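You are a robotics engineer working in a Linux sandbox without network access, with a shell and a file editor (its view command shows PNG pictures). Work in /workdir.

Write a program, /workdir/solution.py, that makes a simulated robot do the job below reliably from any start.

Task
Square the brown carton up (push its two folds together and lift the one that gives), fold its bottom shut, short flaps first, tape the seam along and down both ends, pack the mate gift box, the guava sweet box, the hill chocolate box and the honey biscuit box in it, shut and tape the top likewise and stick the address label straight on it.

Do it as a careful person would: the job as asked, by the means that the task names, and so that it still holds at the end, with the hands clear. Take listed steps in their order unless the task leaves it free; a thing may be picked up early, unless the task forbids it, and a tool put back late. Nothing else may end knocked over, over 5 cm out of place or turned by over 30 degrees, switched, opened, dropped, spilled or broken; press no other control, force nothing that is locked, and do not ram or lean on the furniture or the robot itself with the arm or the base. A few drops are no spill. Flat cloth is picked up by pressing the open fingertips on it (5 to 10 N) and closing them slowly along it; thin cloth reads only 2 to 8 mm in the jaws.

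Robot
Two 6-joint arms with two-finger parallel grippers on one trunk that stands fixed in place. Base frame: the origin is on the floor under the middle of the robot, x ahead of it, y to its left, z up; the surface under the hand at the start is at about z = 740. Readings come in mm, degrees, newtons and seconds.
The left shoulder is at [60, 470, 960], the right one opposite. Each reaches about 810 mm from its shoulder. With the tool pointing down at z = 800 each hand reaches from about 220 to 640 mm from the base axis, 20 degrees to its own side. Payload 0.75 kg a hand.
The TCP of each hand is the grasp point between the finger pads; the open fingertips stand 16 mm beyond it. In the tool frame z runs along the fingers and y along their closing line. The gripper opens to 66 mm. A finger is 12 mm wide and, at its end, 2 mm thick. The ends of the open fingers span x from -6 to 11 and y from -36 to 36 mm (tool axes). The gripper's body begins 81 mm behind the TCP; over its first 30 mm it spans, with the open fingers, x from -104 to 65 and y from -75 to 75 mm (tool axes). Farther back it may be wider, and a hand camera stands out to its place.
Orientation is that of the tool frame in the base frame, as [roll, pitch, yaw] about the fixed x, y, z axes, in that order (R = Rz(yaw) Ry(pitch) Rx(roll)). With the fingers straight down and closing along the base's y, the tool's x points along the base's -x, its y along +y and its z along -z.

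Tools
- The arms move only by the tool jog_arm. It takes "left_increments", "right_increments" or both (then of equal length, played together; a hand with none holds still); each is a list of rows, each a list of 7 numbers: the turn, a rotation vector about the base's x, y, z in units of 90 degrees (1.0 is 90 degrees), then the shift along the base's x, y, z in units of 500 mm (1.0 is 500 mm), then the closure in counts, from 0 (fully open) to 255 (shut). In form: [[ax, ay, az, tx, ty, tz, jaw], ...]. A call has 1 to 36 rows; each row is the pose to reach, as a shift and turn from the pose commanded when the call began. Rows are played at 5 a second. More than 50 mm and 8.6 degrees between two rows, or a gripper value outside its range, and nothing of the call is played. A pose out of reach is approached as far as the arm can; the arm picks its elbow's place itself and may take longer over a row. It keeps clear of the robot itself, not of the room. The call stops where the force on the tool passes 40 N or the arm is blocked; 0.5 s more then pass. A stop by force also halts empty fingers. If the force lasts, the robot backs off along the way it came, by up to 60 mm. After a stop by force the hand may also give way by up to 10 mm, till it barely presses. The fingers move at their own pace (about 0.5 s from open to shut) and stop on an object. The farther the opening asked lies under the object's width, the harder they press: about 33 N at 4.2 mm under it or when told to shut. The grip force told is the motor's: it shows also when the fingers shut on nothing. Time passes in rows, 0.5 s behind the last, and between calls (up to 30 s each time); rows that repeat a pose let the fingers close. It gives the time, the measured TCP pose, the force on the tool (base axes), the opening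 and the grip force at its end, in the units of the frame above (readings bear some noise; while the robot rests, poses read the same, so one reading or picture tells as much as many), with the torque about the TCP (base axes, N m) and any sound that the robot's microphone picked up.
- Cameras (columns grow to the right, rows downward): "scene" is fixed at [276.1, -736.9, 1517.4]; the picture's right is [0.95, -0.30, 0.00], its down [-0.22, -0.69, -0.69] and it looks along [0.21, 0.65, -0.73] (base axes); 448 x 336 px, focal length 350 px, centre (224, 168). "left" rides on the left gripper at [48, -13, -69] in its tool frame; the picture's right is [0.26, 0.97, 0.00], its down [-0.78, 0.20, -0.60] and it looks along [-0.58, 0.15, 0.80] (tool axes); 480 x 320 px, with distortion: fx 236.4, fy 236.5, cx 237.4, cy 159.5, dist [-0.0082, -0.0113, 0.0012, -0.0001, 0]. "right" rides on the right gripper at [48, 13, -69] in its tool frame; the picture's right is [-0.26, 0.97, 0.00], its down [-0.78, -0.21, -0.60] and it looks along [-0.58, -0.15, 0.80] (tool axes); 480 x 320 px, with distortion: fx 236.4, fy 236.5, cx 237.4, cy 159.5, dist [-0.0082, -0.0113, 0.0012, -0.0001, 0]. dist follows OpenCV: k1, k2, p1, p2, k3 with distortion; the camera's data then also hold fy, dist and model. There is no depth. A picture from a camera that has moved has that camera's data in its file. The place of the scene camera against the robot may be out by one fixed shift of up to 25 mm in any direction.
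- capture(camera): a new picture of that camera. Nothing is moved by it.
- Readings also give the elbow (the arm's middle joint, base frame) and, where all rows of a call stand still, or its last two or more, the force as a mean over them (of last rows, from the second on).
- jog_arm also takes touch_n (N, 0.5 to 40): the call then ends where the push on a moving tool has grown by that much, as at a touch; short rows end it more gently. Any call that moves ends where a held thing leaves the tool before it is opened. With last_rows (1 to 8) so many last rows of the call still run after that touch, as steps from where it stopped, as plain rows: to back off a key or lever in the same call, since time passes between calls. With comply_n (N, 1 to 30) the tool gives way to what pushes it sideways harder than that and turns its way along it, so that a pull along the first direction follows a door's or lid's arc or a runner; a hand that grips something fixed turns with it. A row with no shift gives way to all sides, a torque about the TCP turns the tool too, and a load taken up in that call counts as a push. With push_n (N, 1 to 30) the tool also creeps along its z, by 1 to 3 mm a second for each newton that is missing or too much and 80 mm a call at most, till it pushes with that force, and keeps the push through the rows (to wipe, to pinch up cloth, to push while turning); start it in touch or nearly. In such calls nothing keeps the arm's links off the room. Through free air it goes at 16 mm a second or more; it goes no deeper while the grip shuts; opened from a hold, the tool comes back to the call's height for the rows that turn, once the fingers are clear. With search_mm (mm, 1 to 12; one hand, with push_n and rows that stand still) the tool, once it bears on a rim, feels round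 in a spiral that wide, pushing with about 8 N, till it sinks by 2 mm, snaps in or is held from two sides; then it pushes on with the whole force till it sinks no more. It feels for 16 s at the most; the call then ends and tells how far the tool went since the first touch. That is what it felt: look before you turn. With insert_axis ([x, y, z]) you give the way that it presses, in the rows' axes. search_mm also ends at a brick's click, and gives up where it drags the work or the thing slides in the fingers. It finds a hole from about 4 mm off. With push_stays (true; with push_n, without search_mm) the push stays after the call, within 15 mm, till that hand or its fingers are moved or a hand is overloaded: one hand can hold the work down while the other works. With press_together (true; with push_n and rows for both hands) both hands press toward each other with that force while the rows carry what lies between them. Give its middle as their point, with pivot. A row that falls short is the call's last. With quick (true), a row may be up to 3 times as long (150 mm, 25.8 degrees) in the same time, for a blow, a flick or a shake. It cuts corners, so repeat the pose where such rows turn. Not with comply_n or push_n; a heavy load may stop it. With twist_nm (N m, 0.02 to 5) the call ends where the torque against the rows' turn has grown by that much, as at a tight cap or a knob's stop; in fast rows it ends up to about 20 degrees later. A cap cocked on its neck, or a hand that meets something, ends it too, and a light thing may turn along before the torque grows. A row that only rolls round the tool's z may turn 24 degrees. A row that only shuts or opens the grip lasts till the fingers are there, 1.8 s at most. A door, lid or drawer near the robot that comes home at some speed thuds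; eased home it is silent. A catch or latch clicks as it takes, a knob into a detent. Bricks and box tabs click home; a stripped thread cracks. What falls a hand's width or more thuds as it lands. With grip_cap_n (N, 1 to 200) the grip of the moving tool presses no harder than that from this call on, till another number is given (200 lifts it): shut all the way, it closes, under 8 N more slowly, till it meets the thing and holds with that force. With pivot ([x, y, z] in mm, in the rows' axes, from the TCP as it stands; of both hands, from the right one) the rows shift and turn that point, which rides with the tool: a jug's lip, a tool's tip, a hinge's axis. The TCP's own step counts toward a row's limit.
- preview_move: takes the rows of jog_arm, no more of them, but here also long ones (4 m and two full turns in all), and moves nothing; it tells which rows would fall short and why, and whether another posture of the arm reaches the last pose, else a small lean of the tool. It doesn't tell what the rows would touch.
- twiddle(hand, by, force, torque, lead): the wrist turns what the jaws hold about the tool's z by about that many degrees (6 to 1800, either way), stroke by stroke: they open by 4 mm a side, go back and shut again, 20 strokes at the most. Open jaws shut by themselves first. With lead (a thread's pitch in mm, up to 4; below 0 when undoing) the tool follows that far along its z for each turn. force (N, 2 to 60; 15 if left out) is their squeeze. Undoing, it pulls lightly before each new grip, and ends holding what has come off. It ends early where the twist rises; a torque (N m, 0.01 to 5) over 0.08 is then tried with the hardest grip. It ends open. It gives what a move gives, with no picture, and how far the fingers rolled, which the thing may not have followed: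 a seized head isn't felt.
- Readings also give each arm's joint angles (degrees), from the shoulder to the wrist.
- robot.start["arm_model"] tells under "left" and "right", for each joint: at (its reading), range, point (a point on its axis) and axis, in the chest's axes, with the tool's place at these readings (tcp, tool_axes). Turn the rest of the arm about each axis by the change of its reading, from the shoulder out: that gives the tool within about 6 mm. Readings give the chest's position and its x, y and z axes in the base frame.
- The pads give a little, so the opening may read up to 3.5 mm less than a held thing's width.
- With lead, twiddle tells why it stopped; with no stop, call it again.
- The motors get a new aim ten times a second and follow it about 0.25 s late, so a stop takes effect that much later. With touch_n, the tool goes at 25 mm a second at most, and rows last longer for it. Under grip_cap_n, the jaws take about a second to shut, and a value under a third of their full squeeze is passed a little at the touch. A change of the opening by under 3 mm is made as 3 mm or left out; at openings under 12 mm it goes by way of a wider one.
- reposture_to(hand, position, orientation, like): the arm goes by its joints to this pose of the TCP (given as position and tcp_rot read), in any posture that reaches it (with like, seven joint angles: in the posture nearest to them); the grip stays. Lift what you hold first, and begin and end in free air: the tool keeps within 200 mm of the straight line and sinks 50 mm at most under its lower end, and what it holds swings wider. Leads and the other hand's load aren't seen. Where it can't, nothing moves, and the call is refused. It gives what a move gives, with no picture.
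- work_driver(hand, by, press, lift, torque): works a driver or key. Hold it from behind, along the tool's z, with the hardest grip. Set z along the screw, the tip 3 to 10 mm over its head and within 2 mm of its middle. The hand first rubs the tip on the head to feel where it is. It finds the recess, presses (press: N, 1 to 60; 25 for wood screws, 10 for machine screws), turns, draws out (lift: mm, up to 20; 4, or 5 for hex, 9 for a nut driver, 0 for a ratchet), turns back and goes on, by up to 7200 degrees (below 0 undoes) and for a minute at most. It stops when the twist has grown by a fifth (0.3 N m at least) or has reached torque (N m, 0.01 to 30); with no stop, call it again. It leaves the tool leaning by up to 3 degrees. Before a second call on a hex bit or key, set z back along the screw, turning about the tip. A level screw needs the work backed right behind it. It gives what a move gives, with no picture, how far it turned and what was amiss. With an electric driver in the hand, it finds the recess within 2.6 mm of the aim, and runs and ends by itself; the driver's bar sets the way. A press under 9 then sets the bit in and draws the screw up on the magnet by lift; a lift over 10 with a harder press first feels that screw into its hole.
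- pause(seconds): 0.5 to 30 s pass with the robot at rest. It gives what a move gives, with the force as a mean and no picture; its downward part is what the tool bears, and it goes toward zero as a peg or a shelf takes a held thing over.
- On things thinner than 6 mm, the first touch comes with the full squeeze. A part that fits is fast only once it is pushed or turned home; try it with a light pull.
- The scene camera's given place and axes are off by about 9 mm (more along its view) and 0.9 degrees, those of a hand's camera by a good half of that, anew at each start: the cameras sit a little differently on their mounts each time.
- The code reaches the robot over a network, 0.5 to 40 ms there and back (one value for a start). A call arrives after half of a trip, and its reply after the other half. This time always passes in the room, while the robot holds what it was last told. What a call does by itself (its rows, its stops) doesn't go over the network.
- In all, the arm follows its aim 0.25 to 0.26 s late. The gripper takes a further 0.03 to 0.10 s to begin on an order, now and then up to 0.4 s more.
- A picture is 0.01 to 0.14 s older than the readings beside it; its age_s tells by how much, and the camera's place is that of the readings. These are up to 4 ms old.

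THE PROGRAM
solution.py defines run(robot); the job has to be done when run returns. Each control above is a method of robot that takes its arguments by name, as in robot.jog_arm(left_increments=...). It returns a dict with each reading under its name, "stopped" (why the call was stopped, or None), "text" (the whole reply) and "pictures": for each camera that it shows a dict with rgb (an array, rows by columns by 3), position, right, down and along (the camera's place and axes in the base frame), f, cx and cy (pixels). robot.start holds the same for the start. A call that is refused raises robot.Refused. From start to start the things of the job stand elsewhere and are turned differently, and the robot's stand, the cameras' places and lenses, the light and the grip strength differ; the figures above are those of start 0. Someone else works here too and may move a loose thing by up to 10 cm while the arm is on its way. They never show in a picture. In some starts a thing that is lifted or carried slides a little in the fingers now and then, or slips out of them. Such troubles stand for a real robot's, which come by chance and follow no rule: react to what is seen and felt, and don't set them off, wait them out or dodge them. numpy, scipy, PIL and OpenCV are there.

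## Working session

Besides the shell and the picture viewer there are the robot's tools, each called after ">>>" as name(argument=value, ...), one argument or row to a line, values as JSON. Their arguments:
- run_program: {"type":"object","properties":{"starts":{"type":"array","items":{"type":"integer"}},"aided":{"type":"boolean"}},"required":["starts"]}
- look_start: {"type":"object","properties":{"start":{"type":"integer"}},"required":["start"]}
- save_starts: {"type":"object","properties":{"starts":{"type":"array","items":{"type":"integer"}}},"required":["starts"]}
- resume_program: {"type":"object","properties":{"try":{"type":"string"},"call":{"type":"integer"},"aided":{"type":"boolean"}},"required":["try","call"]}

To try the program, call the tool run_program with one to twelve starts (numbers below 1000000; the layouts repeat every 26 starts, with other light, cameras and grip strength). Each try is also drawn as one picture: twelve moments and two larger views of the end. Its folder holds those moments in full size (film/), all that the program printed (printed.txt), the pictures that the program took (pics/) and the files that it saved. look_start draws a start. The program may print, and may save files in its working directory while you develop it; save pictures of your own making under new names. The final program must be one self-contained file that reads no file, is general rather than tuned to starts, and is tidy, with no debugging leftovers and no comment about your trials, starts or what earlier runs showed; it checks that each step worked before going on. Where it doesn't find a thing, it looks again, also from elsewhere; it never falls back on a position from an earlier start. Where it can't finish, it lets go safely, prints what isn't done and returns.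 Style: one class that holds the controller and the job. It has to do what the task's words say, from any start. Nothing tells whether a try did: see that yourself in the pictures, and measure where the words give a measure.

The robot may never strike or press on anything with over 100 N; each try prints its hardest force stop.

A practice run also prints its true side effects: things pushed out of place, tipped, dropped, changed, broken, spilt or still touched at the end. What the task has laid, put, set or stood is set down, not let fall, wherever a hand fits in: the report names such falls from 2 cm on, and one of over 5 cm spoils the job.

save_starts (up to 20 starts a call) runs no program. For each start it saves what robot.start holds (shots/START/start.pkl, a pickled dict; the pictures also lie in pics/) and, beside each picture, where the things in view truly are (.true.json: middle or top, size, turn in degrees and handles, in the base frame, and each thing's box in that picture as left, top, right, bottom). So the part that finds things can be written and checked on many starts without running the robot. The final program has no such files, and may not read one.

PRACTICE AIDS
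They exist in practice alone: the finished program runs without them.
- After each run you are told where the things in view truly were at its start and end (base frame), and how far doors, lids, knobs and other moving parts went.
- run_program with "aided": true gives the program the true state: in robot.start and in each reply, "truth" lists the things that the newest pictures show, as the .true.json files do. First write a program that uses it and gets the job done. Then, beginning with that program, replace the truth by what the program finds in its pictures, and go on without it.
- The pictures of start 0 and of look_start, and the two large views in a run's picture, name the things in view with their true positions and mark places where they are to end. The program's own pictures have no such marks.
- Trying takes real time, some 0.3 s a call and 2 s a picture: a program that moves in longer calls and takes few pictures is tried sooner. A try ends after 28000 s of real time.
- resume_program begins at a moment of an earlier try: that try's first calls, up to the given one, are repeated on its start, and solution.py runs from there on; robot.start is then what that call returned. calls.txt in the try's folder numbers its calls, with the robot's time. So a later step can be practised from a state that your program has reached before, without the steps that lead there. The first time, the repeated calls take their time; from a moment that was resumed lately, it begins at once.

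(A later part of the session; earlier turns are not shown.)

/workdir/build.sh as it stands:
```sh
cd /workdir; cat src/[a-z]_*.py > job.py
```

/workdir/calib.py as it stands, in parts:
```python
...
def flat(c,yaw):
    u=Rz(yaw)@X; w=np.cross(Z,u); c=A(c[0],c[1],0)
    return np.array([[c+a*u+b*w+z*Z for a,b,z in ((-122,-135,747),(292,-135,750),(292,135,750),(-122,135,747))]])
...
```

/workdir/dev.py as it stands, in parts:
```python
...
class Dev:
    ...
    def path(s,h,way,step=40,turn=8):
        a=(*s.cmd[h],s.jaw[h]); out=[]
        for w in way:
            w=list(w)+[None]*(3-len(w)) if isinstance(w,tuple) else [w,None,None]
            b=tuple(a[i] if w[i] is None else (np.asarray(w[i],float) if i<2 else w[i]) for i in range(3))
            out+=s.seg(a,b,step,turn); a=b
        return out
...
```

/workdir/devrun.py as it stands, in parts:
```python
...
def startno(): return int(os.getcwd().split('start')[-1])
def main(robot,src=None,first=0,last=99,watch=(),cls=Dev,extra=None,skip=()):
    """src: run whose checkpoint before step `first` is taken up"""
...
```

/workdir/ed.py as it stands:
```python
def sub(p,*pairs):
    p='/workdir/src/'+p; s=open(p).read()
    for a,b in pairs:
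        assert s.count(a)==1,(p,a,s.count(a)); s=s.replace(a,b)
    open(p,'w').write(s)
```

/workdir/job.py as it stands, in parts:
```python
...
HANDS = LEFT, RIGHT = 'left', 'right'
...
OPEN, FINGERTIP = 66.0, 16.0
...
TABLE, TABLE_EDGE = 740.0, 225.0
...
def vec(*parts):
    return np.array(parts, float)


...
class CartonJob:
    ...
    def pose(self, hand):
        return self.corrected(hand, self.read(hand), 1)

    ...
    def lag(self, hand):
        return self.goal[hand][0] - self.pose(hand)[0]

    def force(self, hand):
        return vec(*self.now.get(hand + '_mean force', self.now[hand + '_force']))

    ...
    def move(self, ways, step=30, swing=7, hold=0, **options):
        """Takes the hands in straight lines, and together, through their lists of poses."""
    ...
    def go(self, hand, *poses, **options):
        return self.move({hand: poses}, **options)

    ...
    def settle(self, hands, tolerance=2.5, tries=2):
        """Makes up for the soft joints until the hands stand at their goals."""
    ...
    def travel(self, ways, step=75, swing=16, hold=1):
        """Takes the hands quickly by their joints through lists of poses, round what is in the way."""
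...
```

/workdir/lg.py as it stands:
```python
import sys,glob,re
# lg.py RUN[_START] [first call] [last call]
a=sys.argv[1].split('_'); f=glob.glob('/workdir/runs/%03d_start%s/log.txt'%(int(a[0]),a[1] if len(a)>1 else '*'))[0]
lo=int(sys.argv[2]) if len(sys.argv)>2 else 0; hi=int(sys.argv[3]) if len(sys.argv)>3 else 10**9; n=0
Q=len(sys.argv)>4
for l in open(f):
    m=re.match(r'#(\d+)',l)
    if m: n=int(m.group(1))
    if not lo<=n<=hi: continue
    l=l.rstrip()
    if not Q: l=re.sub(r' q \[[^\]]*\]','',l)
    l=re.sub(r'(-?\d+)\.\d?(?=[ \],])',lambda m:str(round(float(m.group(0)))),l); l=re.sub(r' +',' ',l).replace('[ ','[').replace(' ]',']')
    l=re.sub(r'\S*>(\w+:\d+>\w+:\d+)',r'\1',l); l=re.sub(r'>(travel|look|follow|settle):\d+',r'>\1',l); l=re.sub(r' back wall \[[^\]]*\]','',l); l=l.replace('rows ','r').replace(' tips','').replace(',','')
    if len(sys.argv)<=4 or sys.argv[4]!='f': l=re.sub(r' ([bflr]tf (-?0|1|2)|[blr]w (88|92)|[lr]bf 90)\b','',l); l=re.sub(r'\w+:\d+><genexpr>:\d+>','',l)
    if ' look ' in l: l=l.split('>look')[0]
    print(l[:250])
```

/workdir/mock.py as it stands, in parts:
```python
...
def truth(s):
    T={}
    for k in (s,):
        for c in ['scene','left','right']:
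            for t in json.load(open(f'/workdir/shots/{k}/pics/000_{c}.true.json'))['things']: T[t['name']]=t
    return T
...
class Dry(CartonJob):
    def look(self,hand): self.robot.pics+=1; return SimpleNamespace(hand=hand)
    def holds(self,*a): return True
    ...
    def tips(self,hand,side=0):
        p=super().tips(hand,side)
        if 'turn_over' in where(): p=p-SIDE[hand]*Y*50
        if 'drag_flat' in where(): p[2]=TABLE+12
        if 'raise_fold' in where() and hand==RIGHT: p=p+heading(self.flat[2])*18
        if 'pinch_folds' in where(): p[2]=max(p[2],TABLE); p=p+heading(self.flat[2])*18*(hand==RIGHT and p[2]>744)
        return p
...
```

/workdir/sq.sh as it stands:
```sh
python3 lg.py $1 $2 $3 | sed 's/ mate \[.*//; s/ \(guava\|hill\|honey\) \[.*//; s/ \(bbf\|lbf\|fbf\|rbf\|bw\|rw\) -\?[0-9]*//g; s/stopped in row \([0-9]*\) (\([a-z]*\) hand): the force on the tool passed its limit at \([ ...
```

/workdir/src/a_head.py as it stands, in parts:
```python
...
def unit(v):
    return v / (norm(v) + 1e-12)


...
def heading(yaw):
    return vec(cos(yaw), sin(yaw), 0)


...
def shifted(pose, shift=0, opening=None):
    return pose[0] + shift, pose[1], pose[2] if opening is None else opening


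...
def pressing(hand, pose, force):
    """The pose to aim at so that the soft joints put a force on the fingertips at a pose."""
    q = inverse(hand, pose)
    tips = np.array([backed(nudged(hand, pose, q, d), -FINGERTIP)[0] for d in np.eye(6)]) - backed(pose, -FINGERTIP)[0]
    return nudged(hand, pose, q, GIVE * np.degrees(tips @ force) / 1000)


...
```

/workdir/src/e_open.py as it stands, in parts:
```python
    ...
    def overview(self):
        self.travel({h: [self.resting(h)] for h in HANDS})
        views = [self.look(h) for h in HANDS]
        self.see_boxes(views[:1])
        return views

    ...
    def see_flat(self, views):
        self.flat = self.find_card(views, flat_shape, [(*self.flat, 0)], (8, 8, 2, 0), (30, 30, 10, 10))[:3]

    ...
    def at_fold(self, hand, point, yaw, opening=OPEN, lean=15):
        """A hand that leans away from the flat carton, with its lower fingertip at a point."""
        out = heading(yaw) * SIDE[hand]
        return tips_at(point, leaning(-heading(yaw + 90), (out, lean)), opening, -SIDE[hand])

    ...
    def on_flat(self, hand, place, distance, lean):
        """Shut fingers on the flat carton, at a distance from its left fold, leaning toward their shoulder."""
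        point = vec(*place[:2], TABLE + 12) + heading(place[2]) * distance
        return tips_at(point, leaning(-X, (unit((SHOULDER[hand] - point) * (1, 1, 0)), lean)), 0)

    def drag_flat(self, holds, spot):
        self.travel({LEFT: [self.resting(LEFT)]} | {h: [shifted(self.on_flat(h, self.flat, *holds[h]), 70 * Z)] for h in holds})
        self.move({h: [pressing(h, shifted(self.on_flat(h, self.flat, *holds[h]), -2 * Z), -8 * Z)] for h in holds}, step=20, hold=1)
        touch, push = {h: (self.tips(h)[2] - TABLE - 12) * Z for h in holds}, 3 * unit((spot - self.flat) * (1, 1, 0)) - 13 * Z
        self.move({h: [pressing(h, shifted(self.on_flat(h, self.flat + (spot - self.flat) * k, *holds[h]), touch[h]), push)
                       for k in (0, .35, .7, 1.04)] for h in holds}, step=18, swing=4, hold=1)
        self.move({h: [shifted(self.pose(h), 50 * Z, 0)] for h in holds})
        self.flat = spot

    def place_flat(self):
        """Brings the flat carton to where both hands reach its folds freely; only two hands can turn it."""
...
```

```bash
cd /workdir; for s in 9 13 16 18; do echo == $s; sh sq.sh 089_$s 0 900 200 | grep -A1 "raise_fold\|pinch_folds:[0-9]* r\|pinch_folds.*settle" | grep -v "^--" | sed 's/swing_wall:[0-9]*//' | head -34; done | cut -c1-150
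```

```text
== 9
#56 t63 pinch_folds:1039 r6 | l [370 4 742] lag [0 0 0] F [2 -2 0] w 0 | r [358 -405 754] lag [0 0 0] F [-1 0 6] w 65 ['STOP r6 right 40
#57 t64 pinch_folds:1042 r1 | l [370 4 742] lag [0 1 -4] F [-6 8 11] w 0 | r [359 -404 758] lag [0 1 2] F [1 0 -5] w 65.8
#58 t64 pinch_folds:1043>settle r1 | r [359 -404 759] lag [0 1 1] F [1 0 -4] w 65.8
#59 t66 pinch_folds:1045 r5 | r [364 -376 758] lag [-4 16 2] F [-4 -12 2] w 66.1
 T front [358 -120 743] -91 1 lw 2
#60 t68 raise_fold:1061> r9 | r [371 -368 834] lag [-6 27 2] F [-1 -19 -1] w 66.1
 T front [360 -118 766] -90 10 lw 2
#61 t70 raise_fold:1063> r4 | r [377 -368 833] lag [-12 41 3] F [-5 -28 5] w 66.1
 T front [361 -118 766] -89 10 lw 2
#62 t71 raise_fold:1063> r3 | r [377 -354 834] lag [-12 39 2] F [-3 -28 10] w 66.1
 T front [362 -118 744] -89 1 lw 29
#63 t74 raise_fold:1066> r14 | r [371 -240 924] lag [-4 3 -6] F [-6 -6 10] w 66.1
 T front [361 -119 744] -89 1 lw 80
#64 t76 raise_fold:1068> r6 | r [379 -211 930] lag [0 0 0] F [4 2 1] w 66 ['STOP r6 right 42
 T front [369 -117 742] -89 1
#65 t80 raise_fold:1071> r19 | r [361 -420 843] lag [2 1 1] F [0 0 -4] w 65.8
 T front [365 -117 742] -92 0 lw 9
#66 t81 raise_fold:1072 r3 | l [367 33 803] lag [3 2 4] F [4 -5 -4] w 0.0
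 fit see_flat:966>find_card:957 [361 5 -87] -> [378 10 -90] sd [1 1 0] agree 0.70
#166 t172 pinch_folds:1039 r26 | l [376 27 741] lag [1 0 -5] F [-5 8 9] w 0 | r [381 -382 754] lag [0 0 -9] F [-12 -6 33] w 65.5
 T front [365 -117 742] -91 0 lw 3
#167 t172 pinch_folds:1042 r1 | l [376 27 742] lag [1 0 -4] F [-2 3 3] w 0 | r [381 -380 760] lag [0 -1 0] F [2 -1 -4] w 66.1
#168 t174 pinch_folds:1045 r5 | r [384 -351 759] lag [-2 13 1] F [-5 -10 2] w 66.1
 T front [367 -96 742] -91 0 lw 4
#169 t175 pinch_folds:1045 r1 | r [385 -346 758] lag [-4 19 1] F [-4 -14 2] w 66.1
 T front [371 -92 742] -92 0 lw 4
#170 t177 raise_fold:1061> r9 | r [387 -318 837] lag [-3 8 -1] F [0 -5 -2] w 66.1
 T front [372 -91 742] -92 0 lw 33
#171 t178 raise_fold:1063> r4 | r [391 -316 839] lag [-7 20 -3] F [-6 -19 9] w 66.1
 T front [374 -90 742] -91 0 lw 34
#172 t182 raise_fold:1066> r14 | r [384 -210 918] lag [-1 3 0] F [-4 -5 0] w 66.1
 T front [369 -98 745] -91 1 lw 81
#173 t183 raise_fold:1068> r5 | r [395 -183 915] lag [-12 17 -9] F [-6 -15 15] w 66.1
 T front [369 -98 744] -91 3 ftf 3
== 13
#46 t48 pinch_folds:1039 r6 | l [375 69 745] lag [-1 0 -9] F [-10 11 17] w 0 | r [365 -339 748] lag [1 0 -3] F [-1 -3 20] w 65.8
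#47 t49 pinch_folds:1042 r1 | l [375 69 746] lag [-1 0 -4] F [0 -1 -1] w 0 | r [364 -339 754] lag [2 0 0] F [3 0 -4] w 66.0
#48 t50 pinch_folds:1043>settle r1 | r [367 -339 755] lag [0 0 -1] F [-2 0 -2] w 66.0
#49 t51 pinch_folds:1045 r5 | r [371 -310 752] lag [-4 15 2] F [-4 -12 2] w 66.0
 T front [370 -52 744] -91 1 lw 2
#50 t52 pinch_folds:1045 r2 | r [374 -306 752] lag [-6 21 2] F [-5 -16 4] w 66.0
 T front [373 -48 744] -91 1 lw 2
#51 t55 raise_fold:1061> r9 | r [384 -298 826] lag [-10 27 4] F [-1 -16 -2] w 66.0
 T front [377 -45 766] -90 10 lw 2
#52 t56 raise_fold:1063> r4 | r [388 -296 826] lag [-15 39 4] F [-5 -25 5] w 66.0
 T front [379 -43 766] -89 10 lw 2
#53 t57 raise_fold:1063> r4 | r [394 -294 826] lag [-20 49 5] F [-6 -30 4] w 66.0
 T front [381 -41 766] -89 10 lw 2
#54 t58 raise_fold:1063> r4 | r [395 -284 826] lag [0 0 0] F [0 -2 1] w 66 ['STOP r3 right 40
 T front [382 -41 747] -89 1 lw 24
#55 t61 raise_fold:1071> r12 | r [369 -349 837] lag [3 -2 2] F [0 0 -3] w 66.0
 T front [369 -53 744] -91 1 lw 2
#56 t62 raise_fold:1072 r3 | l [372 97 809] lag [2 2 3] F [4 -5 -4] w 0.0
 T front [369 -53 742] -91 0 lw 2
#63 t69 pinch_folds:1039 r6 | l [370 84 745] lag [1 0 -9] F [-10 12 19] w 0 | r [366 -324 748] lag [2 0 -4] F [-3 -2 17] w 66.0
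#64 t70 pinch_folds:1042 r1 | l [371 84 746] lag [0 0 -4] F [3 -1 -3] w 0 | r [365 -324 753] lag [3 1 1] F [3 0 -4] w 66.0
#65 t70 pinch_folds:1043>settle r1 | r [369 -323 756] lag [-1 0 -2] F [-1 -1 -4] w 66.0
#66 t71 pinch_folds:1043>settle r1 | r [371 -323 756] lag [-3 -1 -2] F [2 0 1] w 66.0
#67 t72 pinch_folds:1043>settle r1 | r [364 -323 752] lag [4 -1 2] F [0 1 1] w 66.0
#68 t73 pinch_folds:1045 r5 | r [367 -292 751] lag [1 12 3] F [-5 -10 3] w 66.0
 T front [374 -34 742] -91 0 lw 2
#69 t74 pinch_folds:1045 r2 | r [369 -289 749] lag [-1 19 5] F [-7 -14 5] w 66.0
 T front [377 -31 742] -91 0 lw 2
#70 t77 raise_fold:1061> r9 | r [371 -268 824] lag [-3 15 4] F [0 -9 -2] w 66.0
 T front [378 -30 742] -91 0 lw 29
#71 t78 raise_fold:1063> r4 | r [376 -260 826] lag [-7 21 1] F [-6 -17 7] w 66.0
 T front [381 -28 742] -91 0 lw 32
#72 t81 raise_fold:1066> r14 | r [370 -154 906] lag [0 5 2] F [-5 -7 0] w 66.0
 T front [377 -31 744] -92 1 lw 78
== 16
== 18
#116 t123 pinch_folds:1039 r6 | l [382 -48 745] lag [0 -3 -9] F [-7 10 11] w 0 | r [368 -460 752] lag [0 1 -7] F [-8 -2 33] w 65.0
#117 t124 pinch_folds:1042 r1 | l [382 -47 745] lag [0 -4 -4] F [1 -3 -2] w 0 | r [366 -460 756] lag [2 1 2] F [4 -1 -4] w 66.0
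#118 t124 pinch_folds:1043>settle r1 | r [366 -459 758] lag [1 0 -1] F [-1 0 -4] w 66.0
#119 t126 pinch_folds:1045 r5 | r [370 -423 759] lag [-1 8 -1] F [1 -7 -2] w 66.0
 T front [383 -165 742] -93 0 lw 2
#120 t127 pinch_folds:1045 r2 | r [372 -418 759] lag [-2 14 -1] F [-4 -10 -2] w 66.0
 T front [387 -161 742] -93 0 lw 2
#121 t127 pinch_folds:1045 r1 | r [374 -414 759] lag [-4 17 -2] F [-6 -12 2] w 66.0
 T front [392 -157 742] -94 0 lw 2
#122 t130 raise_fold:1061> r9 | r [380 -402 838] lag [-5 24 0] F [-2 -15 -2] w 66.0
 T front [395 -152 765] -93 11 lw 2
#123 t131 raise_fold:1063> r4 | r [382 -386 838] lag [-6 22 0] F [-6 -15 5] w 66.0
 T front [397 -152 742] -93 0 lw 30
#124 t134 raise_fold:1066> r14 | r [384 -278 923] lag [-5 3 -4] F [-5 -6 4] w 66.0
 T front [391 -161 743] -92 0 lw 80
#125 t136 raise_fold:1068> r5 | r [391 -241 927] lag [-10 9 -20] F [-11 -13 25] w 66.0
 T front [398 -164 743] -93 1 lw 94
```

```bash
cd /workdir; for s in 4 6 17 22 7 11; do echo == $s; sh sq.sh 090_$s 0 900 200 | grep "pinch_folds:1040\|pinch_folds:1046\|raise_fold:1062\|raise_fold:1066\|raise_fold:1073" | sed 's/swing_wall:[0-9]*//' | head -28; done | cut -c1-150
```

```text
== 4
#94 t113 pinch_folds:1040 r6 | l [355 28 744] lag [1 0 -8] F [-8 12 16] w 0 | r [363 -378 747] lag [0 -2 -3] F [-1 1 2] w 65.8
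#98 t117 pinch_folds:1046 r5 | r [366 -348 750] lag [-3 12 1] F [-5 -10 4] w 66.1
#99 t118 pinch_folds:1046 r2 | r [368 -345 748] lag [-5 19 3] F [-5 -15 5] w 66.1
#100 t120 raise_fold:1062> r10 | r [374 -336 823] lag [-7 26 4] F [0 -16 -2] w 66.1
#104 t127 raise_fold:1073> r12 | r [365 -389 833] lag [3 -1 1] F [0 1 -4] w 65.8
#124 t148 pinch_folds:1040 r6 | l [353 70 743] lag [4 -2 -7] F [-14 19 26] w 0 | r [357 -338 747] lag [5 -2 -2] F [0 -1 7] w 65.8
#129 t153 pinch_folds:1046 r5 | r [365 -308 748] lag [-4 11 2] F [-5 -9 3] w 66.1
#130 t154 pinch_folds:1046 r2 | r [367 -305 748] lag [-5 18 3] F [-5 -14 3] w 66.1
#131 t156 raise_fold:1062> r10 | r [373 -295 824] lag [-8 26 2] F [0 -15 -3] w 66.1
#136 t164 raise_fold:1073> r12 | r [364 -349 830] lag [2 0 4] F [-1 0 -4] w 65.8
#187 t221 pinch_folds:1040 r6 | l [355 103 743] lag [1 4 -7] F [-11 17 23] w 0 | r [361 -302 748] lag [1 0 -3] F [2 0 3] w 65.8
#191 t225 pinch_folds:1046 r5 | r [370 -274 749] lag [-9 16 2] F [-5 -12 4] w 66.1
#192 t227 raise_fold:1062> r10 | r [382 -264 821] lag [-14 25 6] F [1 -15 -2] w 66.1
#197 t235 raise_fold:1073> r12 | r [367 -319 834] lag [3 0 1] F [0 1 -4] w 65.8
#256 t302 pinch_folds:1040 r6 | l [363 142 743] lag [-4 0 -7] F [-8 10 19] w 0 | r [364 -269 747] lag [-1 2 -2] F [-3 -5 20] w 66.1
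#261 t306 pinch_folds:1046 r5 | r [368 -234 749] lag [-5 12 1] F [-6 -12 4] w 66.1
#262 t307 pinch_folds:1046 r2 | r [370 -232 748] lag [-7 20 3] F [-5 -16 5] w 66.1
#263 t310 raise_fold:1062> r10 | r [382 -222 820] lag [-13 26 6] F [0 -15 -3] w 66.1
#268 t317 raise_fold:1073> r12 | r [366 -276 830] lag [4 -1 3] F [0 1 -5] w 65.8
#402 t476 pinch_folds:1040 r25 | l [394 78 743] lag [-2 -2 -7] F [-9 12 18] w 0 | r [398 -328 747] lag [2 -3 -2] F [-2 -1 4] w 66.1
#407 t481 pinch_folds:1046 r5 | r [404 -300 748] lag [-5 13 2] F [-5 -10 5] w 66.1
#408 t482 pinch_folds:1046 r2 | r [406 -299 747] lag [-7 22 3] F [-7 -13 6] w 66.1
#409 t484 raise_fold:1062> r10 | r [412 -281 821] lag [-7 18 4] F [-2 -9 -2] w 66.1
#411 t489 raise_fold:1066> r14 | r [409 -166 906] lag [-7 6 1] F [-5 -6 1] w 66.1
== 6
#62 t70 pinch_folds:1040 r6 | l [358 -86 743] lag [-3 2 -7] F [-3 6 7] w 0 | r [368 -496 750] lag [2 3 -6] F [-7 0 28] w 65.0
#67 t75 pinch_folds:1046 r5 | r [369 -465 752] lag [0 17 1] F [4 -11 -3] w 65.9
#68 t77 raise_fold:1062> r10 | r [371 -455 830] lag [-4 25 1] F [0 -15 -2] w 65.9
#73 t85 raise_fold:1073> r12 | r [368 -509 837] lag [2 -2 1] F [0 0 -4] w 65.9
#88 t103 pinch_folds:1040 r6 | l [363 -70 743] lag [1 1 -7] F [-4 8 8] w 0 | r [359 -479 751] lag [-2 2 -6] F [2 -2 9] w 65.3
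#91 t106 pinch_folds:1046 r5 | r [360 -445 755] lag [-2 11 -1] F [5 -11 -5] w 65.9
#92 t107 pinch_folds:1046 r2 | r [362 -441 754] lag [-4 17 0] F [1 -14 -1] w 65.9
#93 t110 raise_fold:1062> r10 | r [370 -429 832] lag [-7 24 0] F [-1 -18 -1] w 66.2
#97 t116 raise_fold:1073> r11 | r [360 -484 839] lag [1 -2 2] F [0 1 -4] w 65.9
#112 t134 pinch_folds:1040 r6 | l [367 -77 743] lag [-2 5 -7] F [-2 5 7] w 0 | r [356 -483 750] lag [3 3 -6] F [-7 0 26] w 64.6
#117 t139 pinch_folds:1046 r5 | r [364 -452 755] lag [-4 16 -1] F [4 -12 -4] w 65.9
#118 t141 raise_fold:1062> r10 | r [371 -440 835] lag [-7 23 -1] F [0 -14 -2] w 65.9
#122 t148 raise_fold:1073> r12 | r [360 -496 838] lag [2 -1 3] F [-1 1 -4] w 65.6
#137 t166 pinch_folds:1040 r6 | l [363 -76 743] lag [-2 0 -7] F [-5 9 9] w 0 | r [366 -486 750] lag [1 1 -6] F [-8 -1 25] w 65.0
#141 t170 pinch_folds:1046 r5 | r [369 -454 754] lag [-2 13 0] F [4 -10 -4] w 65.9
#142 t171 pinch_folds:1046 r2 | r [370 -449 754] lag [-4 19 0] F [4 -14 -4] w 65.9
#143 t173 raise_fold:1062> r10 | r [375 -439 834] lag [-6 24 -2] F [-2 -17 -1] w 65.9
#147 t180 raise_fold:1073> r11 | r [370 -493 839] lag [0 -2 0] F [1 1 -4] w 65.9
#162 t198 pinch_folds:1040 r6 | l [362 -80 743] lag [-2 4 -6] F [-5 9 10] w 0 | r [360 -484 751] lag [2 0 -6] F [-6 0 25] w 65.3
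#166 t202 pinch_folds:1046 r5 | r [364 -455 753] lag [-2 14 1] F [5 -12 -4] w 65.9
#167 t202 pinch_folds:1046 r2 | r [366 -450 754] lag [-3 19 1] F [4 -16 -4] w 65.9
#168 t205 raise_fold:1062> r10 | r [371 -440 832] lag [-6 25 0] F [0 -17 -2] w 66.2
#172 t211 raise_fold:1073> r11 | r [362 -492 839] lag [3 -3 1] F [0 -1 -4] w 65.9
#187 t229 pinch_folds:1040 r6 | l [363 -75 743] lag [1 2 -7] F [-5 8 9] w 0 | r [350 -480 751] lag [4 0 -6] F [-4 -2 25] w 65.3
#192 t234 pinch_folds:1046 r5 | r [355 -451 754] lag [0 15 0] F [4 -9 -2] w 65.9
#193 t235 pinch_folds:1046 r2 | r [356 -446 755] lag [0 20 -1] F [1 -13 -2] w 65.9
#194 t237 raise_fold:1062> r10 | r [358 -436 832] lag [-2 25 1] F [-2 -16 -2] w 66.2
#200 t247 raise_fold:1066> r16 | r [355 -310 914] lag [3 4 0] F [-5 -4 0] w 65.9
== 17
#47 t51 pinch_folds:1040 r6 | l [374 -78 746] lag [-1 2 -10] F [-7 10 12] w 0 | r [364 -485 748] lag [2 1 -4] F [-6 -1 22] w 65.0
#51 t54 pinch_folds:1046 r5 | r [369 -451 752] lag [-2 10 0] F [5 -7 -4] w 66.1
#52 t55 pinch_folds:1046 r1 | r [369 -446 752] lag [-3 16 0] F [5 -12 -3] w 66.1
#53 t58 raise_fold:1062> r9 | r [374 -434 830] lag [-4 22 0] F [-1 -13 -1] w 66.1
#57 t64 raise_fold:1073> r11 | r [366 -491 836] lag [2 -1 2] F [0 1 -4] w 66.1
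#72 t82 pinch_folds:1040 r6 | l [372 -71 746] lag [-1 1 -10] F [-7 10 12] w 0 | r [360 -478 748] lag [-1 1 -4] F [-2 -3 13] w 65.8
#76 t86 pinch_folds:1046 r5 | r [361 -443 751] lag [0 9 1] F [4 -7 -4] w 66.1
#77 t87 pinch_folds:1046 r1 | r [363 -438 751] lag [-1 14 1] F [4 -11 -4] w 66.1
#78 t88 pinch_folds:1046 r1 | r [364 -434 751] lag [-2 19 1] F [4 -13 -1] w 66.1
#79 t90 raise_fold:1062> r9 | r [367 -423 829] lag [-3 23 0] F [-1 -15 -2] w 66.1
#83 t96 raise_fold:1073> r11 | r [360 -478 835] lag [1 -1 2] F [-1 0 -4] w 65.8
#105 t123 pinch_folds:1040 r6 | l [373 -73 746] lag [0 1 -10] F [-6 10 12] w 0 | r [363 -480 748] lag [-1 1 -4] F [-3 -2 16] w 65.5
#107 t126 pinch_folds:1046 r5 | r [364 -446 753] lag [-1 10 -1] F [5 -8 -4] w 66.1
#108 t126 pinch_folds:1046 r1 | r [366 -440 753] lag [-2 14 -1] F [3 -10 -3] w 66.1
#109 t127 pinch_folds:1046 r1 | r [366 -436 753] lag [-2 18 -1] F [4 -14 -3] w 66.1
#110 t129 raise_fold:1062> r9 | r [370 -425 831] lag [-3 24 0] F [-2 -14 -2] w 66.1
#115 t138 raise_fold:1066> r15 | r [370 -300 911] lag [0 4 1] F [-5 -4 -1] w 66.1
== 22
#65 t80 pinch_folds:1040 r6 | l [354 16 744] lag [1 0 -8] F [-5 8 10] w 0 | r [357 -395 752] lag [0 3 -7] F [-6 -5 32] w 65.6
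#70 t85 pinch_folds:1046 r5 | r [358 -359 752] lag [0 11 3] F [-5 -11 6] w 66.0
#71 t86 pinch_folds:1046 r1 | r [359 -354 752] lag [-2 16 3] F [-5 -13 5] w 66.0
#72 t88 raise_fold:1062> r9 | r [358 -344 823] lag [-1 26 7] F [-4 -18 -2] w 66.1
#74 t92 raise_fold:1066> r14 | r [358 -216 912] lag [-1 2 0] F [-4 -6 2] w 66.0
== 7
#69 t82 pinch_folds:1040 r6 | l [363 4 744] lag [0 3 -8] F [-7 9 13] w 0 | r [358 -400 750] lag [0 -2 -6] F [-2 -3 16] w 65.7
#72 t85 pinch_folds:1046 r5 | r [363 -370 751] lag [-4 13 2] F [-5 -11 4] w 65.9
#73 t86 pinch_folds:1046 r2 | r [364 -365 751] lag [-5 18 3] F [-4 -15 4] w 65.9
#74 t88 raise_fold:1062> r9 | r [371 -355 826] lag [-7 25 4] F [-1 -18 -1] w 66.1
#79 t96 raise_fold:1073> r12 | r [361 -410 834] lag [2 0 2] F [0 0 -4] w 65.9
#100 t119 pinch_folds:1040 r6 | l [360 46 744] lag [1 -1 -8] F [-8 9 10] w 0 | r [352 -364 750] lag [4 1 -6] F [-7 -5 30] w 65.5
#103 t122 pinch_folds:1046 r5 | r [362 -328 751] lag [-5 9 2] F [-4 -8 3] w 65.9
#104 t123 pinch_folds:1046 r2 | r [363 -324 751] lag [-6 14 3] F [-5 -13 3] w 65.9
#105 t124 pinch_folds:1046 r1 | r [364 -321 750] lag [-7 20 3] F [-6 -18 7] w 65.9
#106 t126 raise_fold:1062> r9 | r [374 -312 824] lag [-10 26 5] F [-1 -17 -2] w 66.1
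#111 t134 raise_fold:1073> r12 | r [361 -365 836] lag [2 -1 0] F [0 0 -4] w 65.9
#132 t155 pinch_folds:1040 r6 | l [361 85 744] lag [-1 0 -8] F [-8 6 11] w 0 | r [358 -325 751] lag [3 2 -6] F [-6 -6 27] w 65.7
#135 t159 pinch_folds:1046 r5 | r [364 -290 754] lag [-3 11 0] F [-4 -8 3] w 65.9
#136 t160 pinch_folds:1046 r2 | r [365 -286 752] lag [-5 16 2] F [-5 -12 5] w 65.9
#137 t162 raise_fold:1062> r9 | r [372 -275 827] lag [-8 25 4] F [-1 -15 -2] w 65.9
#143 t171 raise_fold:1073> r12 | r [364 -329 836] lag [1 -1 2] F [-1 1 -4] w 65.9
#203 t241 pinch_folds:1040 r6 | l [355 116 743] lag [-1 1 -7] F [-11 10 19] w 0 | r [362 -289 751] lag [1 -2 -6] F [-7 -8 27] w 65.9
#206 t244 pinch_folds:1046 r5 | r [367 -261 754] lag [-5 14 0] F [-4 -13 3] w 65.9
#207 t244 pinch_folds:1046 r2 | r [369 -257 752] lag [-8 20 2] F [-6 -16 6] w 65.9
#208 t247 raise_fold:1062> r9 | r [381 -247 827] lag [-13 26 3] F [0 -14 -3] w 65.9
#213 t255 raise_fold:1073> r12 | r [368 -300 837] lag [1 -1 1] F [0 0 -4] w 65.9
#264 t314 pinch_folds:1040 r6 | l [358 150 743] lag [-3 0 -7] F [-15 16 25] w 0 | r [372 -257 751] lag [-3 -1 -6] F [-2 -5 22] w 65.9
#266 t317 pinch_folds:1046 r5 | r [374 -227 751] lag [-7 13 3] F [-6 -12 3] w 65.9
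#267 t318 pinch_folds:1046 r2 | r [376 -225 751] lag [-9 21 3] F [-5 -17 5] w 65.9
#268 t320 raise_fold:1062> r9 | r [387 -215 825] lag [-13 25 4] F [1 -14 -3] w 65.9
#273 t328 raise_fold:1073> r12 | r [374 -269 835] lag [2 -1 2] F [0 0 -4] w 65.9
#318 t383 pinch_folds:1040 r6 | l [372 1 744] lag [1 1 -8] F [-6 8 8] w 0 | r [363 -406 750] lag [2 0 -6] F [-5 -5 27] w 65.5
#322 t387 pinch_folds:1046 r5 | r [368 -375 754] lag [-2 13 0] F [-4 -10 1] w 65.9
== 11
#61 t70 pinch_folds:1040 r6 | l [407 3 744] lag [1 0 -8] F [-7 11 13] w 0 | r [397 -405 749] lag [-1 1 -4] F [-4 -1 21] w 65.0
#64 t73 pinch_folds:1046 r5 | r [403 -372 754] lag [-6 12 -2] F [-4 -8 2] w 66.0
#65 t74 pinch_folds:1046 r1 | r [405 -372 753] lag [-8 21 -1] F [-6 -13 5] w 66.0
#66 t76 raise_fold:1062> r9 | r [415 -362 831] lag [-9 26 0] F [-1 -15 -2] w 66.0
#70 t83 raise_fold:1073> r12 | r [401 -415 838] lag [2 -2 1] F [0 0 -5] w 65.6
#99 t119 pinch_folds:1040 r6 | l [397 2 744] lag [0 0 -8] F [-8 10 12] w 0 | r [396 -405 749] lag [0 -1 -5] F [0 -1 10] w 65.7
#102 t122 pinch_folds:1046 r5 | r [398 -373 752] lag [-2 11 0] F [-4 -7 4] w 66.0
#103 t123 pinch_folds:1046 r1 | r [400 -370 752] lag [-3 17 1] F [-5 -12 4] w 66.0
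#104 t125 raise_fold:1062> r9 | r [405 -360 828] lag [-6 26 2] F [-1 -13 -2] w 66.0
#111 t135 raise_fold:1073> r12 | r [397 -415 837] lag [1 0 1] F [1 1 -4] w 66.0
#153 t185 pinch_folds:1040 r6 | l [410 17 744] lag [0 2 -8] F [-7 10 14] w 0 | r [399 -390 749] lag [0 0 -5] F [-6 -2 22] w 65.5
#158 t190 pinch_folds:1046 r5 | r [401 -358 750] lag [-1 12 2] F [-5 -8 4] w 66.0
#159 t190 pinch_folds:1046 r1 | r [402 -354 750] lag [-2 18 3] F [-6 -13 3] w 66.0
#160 t192 raise_fold:1062> r9 | r [406 -343 824] lag [-4 25 3] F [-1 -14 -2] w 66.0
#167 t202 raise_fold:1073> r12 | r [399 -396 835] lag [1 -2 0] F [0 -1 -4] w 66.0
#224 t276 pinch_folds:1040 r6 | l [402 0 744] lag [1 2 -8] F [-8 10 13] w 0 | r [394 -408 749] lag [-2 2 -4] F [-2 -2 15] w 65.3
#228 t280 pinch_folds:1046 r5 | r [395 -372 750] lag [-2 11 3] F [-5 -8 4] w 66.0
#229 t280 pinch_folds:1046 r1 | r [396 -369 749] lag [-3 17 3] F [-5 -12 2] w 66.0
#230 t283 raise_fold:1062> r9 | r [401 -358 824] lag [-5 24 3] F [-2 -15 -2] w 66.0
#237 t293 raise_fold:1073> r12 | r [392 -414 834] lag [2 0 1] F [0 0 -5] w 65.7
#273 t338 pinch_folds:1040 r6 | l [402 2 744] lag [1 2 -8] F [-8 9 11] w 0 | r [394 -400 749] lag [-1 -3 -5] F [0 0 9] w 65.7
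#276 t341 pinch_folds:1046 r5 | r [398 -371 752] lag [-3 11 1] F [-6 -7 3] w 66.0
#277 t342 pinch_folds:1046 r1 | r [400 -366 752] lag [-5 16 1] F [-6 -11 3] w 66.0
#278 t344 raise_fold:1062> r9 | r [407 -353 828] lag [-8 23 2] F [-1 -12 -3] w 66.0
#284 t353 raise_fold:1073> r12 | r [396 -409 836] lag [2 -1 1] F [0 1 -4] w 66.0
#320 t397 pinch_folds:1040 r6 | l [404 9 744] lag [-3 -4 -8] F [-7 10 12] w 0 | r [392 -402 749] lag [2 0 -5] F [-1 0 9] w 65.8
#323 t400 pinch_folds:1046 r5 | r [398 -368 752] lag [-4 9 1] F [-6 -7 3] w 66.0
#324 t401 pinch_folds:1046 r1 | r [399 -363 751] lag [-4 14 2] F [-5 -11 2] w 66.0
```

```bash
cd /workdir; cat > /tmp/e.py <<'E'
from ed import sub
sub('e_open.py',("""        self.move({h: [pressing(h, shifted(self.on_flat(h, self.flat, *holds[h]), -2 * Z), -8 * Z)] for h in holds}, step=20, hold=1)
        touch, push = {h: (self.tips(h)[2] - TABLE - 12) * Z for h in holds}, 3 * unit((spot - self.flat) * (1, 1, 0)) - 13 * Z
        self.move({h: [pressing(h, shifted(self.on_flat(h, self.flat + (spot - self.flat) * k, *holds[h]), touch[h]), push)
                       for k in (0, .35, .7, 1.04)] for h in holds}, step=18, swing=4, hold=1)
""","""        self.move({h: [shifted(self.on_flat(h, self.flat, *holds[h]), -5 * Z)] for h in holds}, step=20, hold=1)
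        press = {h: vec(-6, 0, self.tips(h)[2] - TABLE - 12 - 7) for h in holds}
        self.move({h: [shifted(self.on_flat(h, self.flat + (spot - self.flat) * k, *holds[h]), press[h]) for k in (0, .35, .7, 1.06)]
                   for h in holds}, step=18, swing=4, hold=1)
"""))
E
PYTHONPATH=. python3 /tmp/e.py; sh build.sh
cat > solution.py <<'E'
import sys; sys.path.insert(0,'/workdir'); from devrun import *
KINDS={'upper':(0,6,3),'point':(OPEN,15,10),'shutpoint':(0,36,7.5),'low':(OPEN,15,3)}
class T(Dev):
    def lw(s): return s.robot.truth['brown carton left wall']['now']
    def crack(s,kind):
        opening,lean,lift=KINDS[kind]
        def poses(zl,zr):
            x,y,yaw=s.flat
            return {LEFT:[s.at_fold(LEFT,vec(x,y,zl)-14*heading(yaw),yaw,0,42)],RIGHT:[s.at_fold(RIGHT,vec(x,y,zr)+424*heading(yaw),yaw,opening,lean)]}
        s.travel(poses(TABLE+75,TABLE+75)); s.see_flat([s.look(h) for h in HANDS]); u=heading(s.flat[2])
        s.move(poses(TABLE+22,TABLE+22),step=20); s.move(poses(TABLE-3,TABLE),step=10,hold=1)
        zl,zr=s.tips(LEFT,1)[2],s.tips(RIGHT,-1)[2]
        s.move(poses(zl-4,zr+lift)); s.settle([RIGHT],1.5,3)
        for push in (40,10,8,8):
            s.go(RIGHT,shifted(s.goal[RIGHT],-push*u),step=10)
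            if s.lag(RIGHT)@-u>12: break
        else:
            say(kind,'no contact'); s.move({h:[shifted(s.pose(h),70*Z)] for h in HANDS}); return False
        h=s.tips(RIGHT,-1)[2]-zr; out=[]
        s.go(RIGHT,shifted(s.goal[RIGHT],22*Z-2*u),step=8,hold=1)
        for k in range(7):
            out.append('%.0f:%.0f:%.1f'%(s.lag(RIGHT)@-u,s.force(RIGHT)@u,s.lw()))
            if s.lw()>4 or s.lag(RIGHT)@-u>40: break
            s.go(RIGHT,shifted(s.goal[RIGHT],-8*u),step=8,hold=1)
        ok=s.lw()>4; say(kind,'tip %.1f'%h,*out)
        s.go(RIGHT,shifted(s.pose(RIGHT),-18*Z+5*u,opening),shifted(s.pose(RIGHT),-18*Z+35*u,opening),shifted(s.pose(RIGHT),50*Z+35*u,opening),step=12)
        s.go(LEFT,shifted(s.goal[LEFT],70*Z-30*u))
        return ok
    def square_up(s):
        s.place_flat()
        for kind in {2:('upper','point','shutpoint'),7:('point','upper','shutpoint'),11:('low','upper','point'),19:('shutpoint','upper','point')}[startno()]:
            if s.crack(kind): break
            s.see_flat(s.overview())
def run(robot): main(robot,last=2,cls=T)
E
```

```text
(no output)
```

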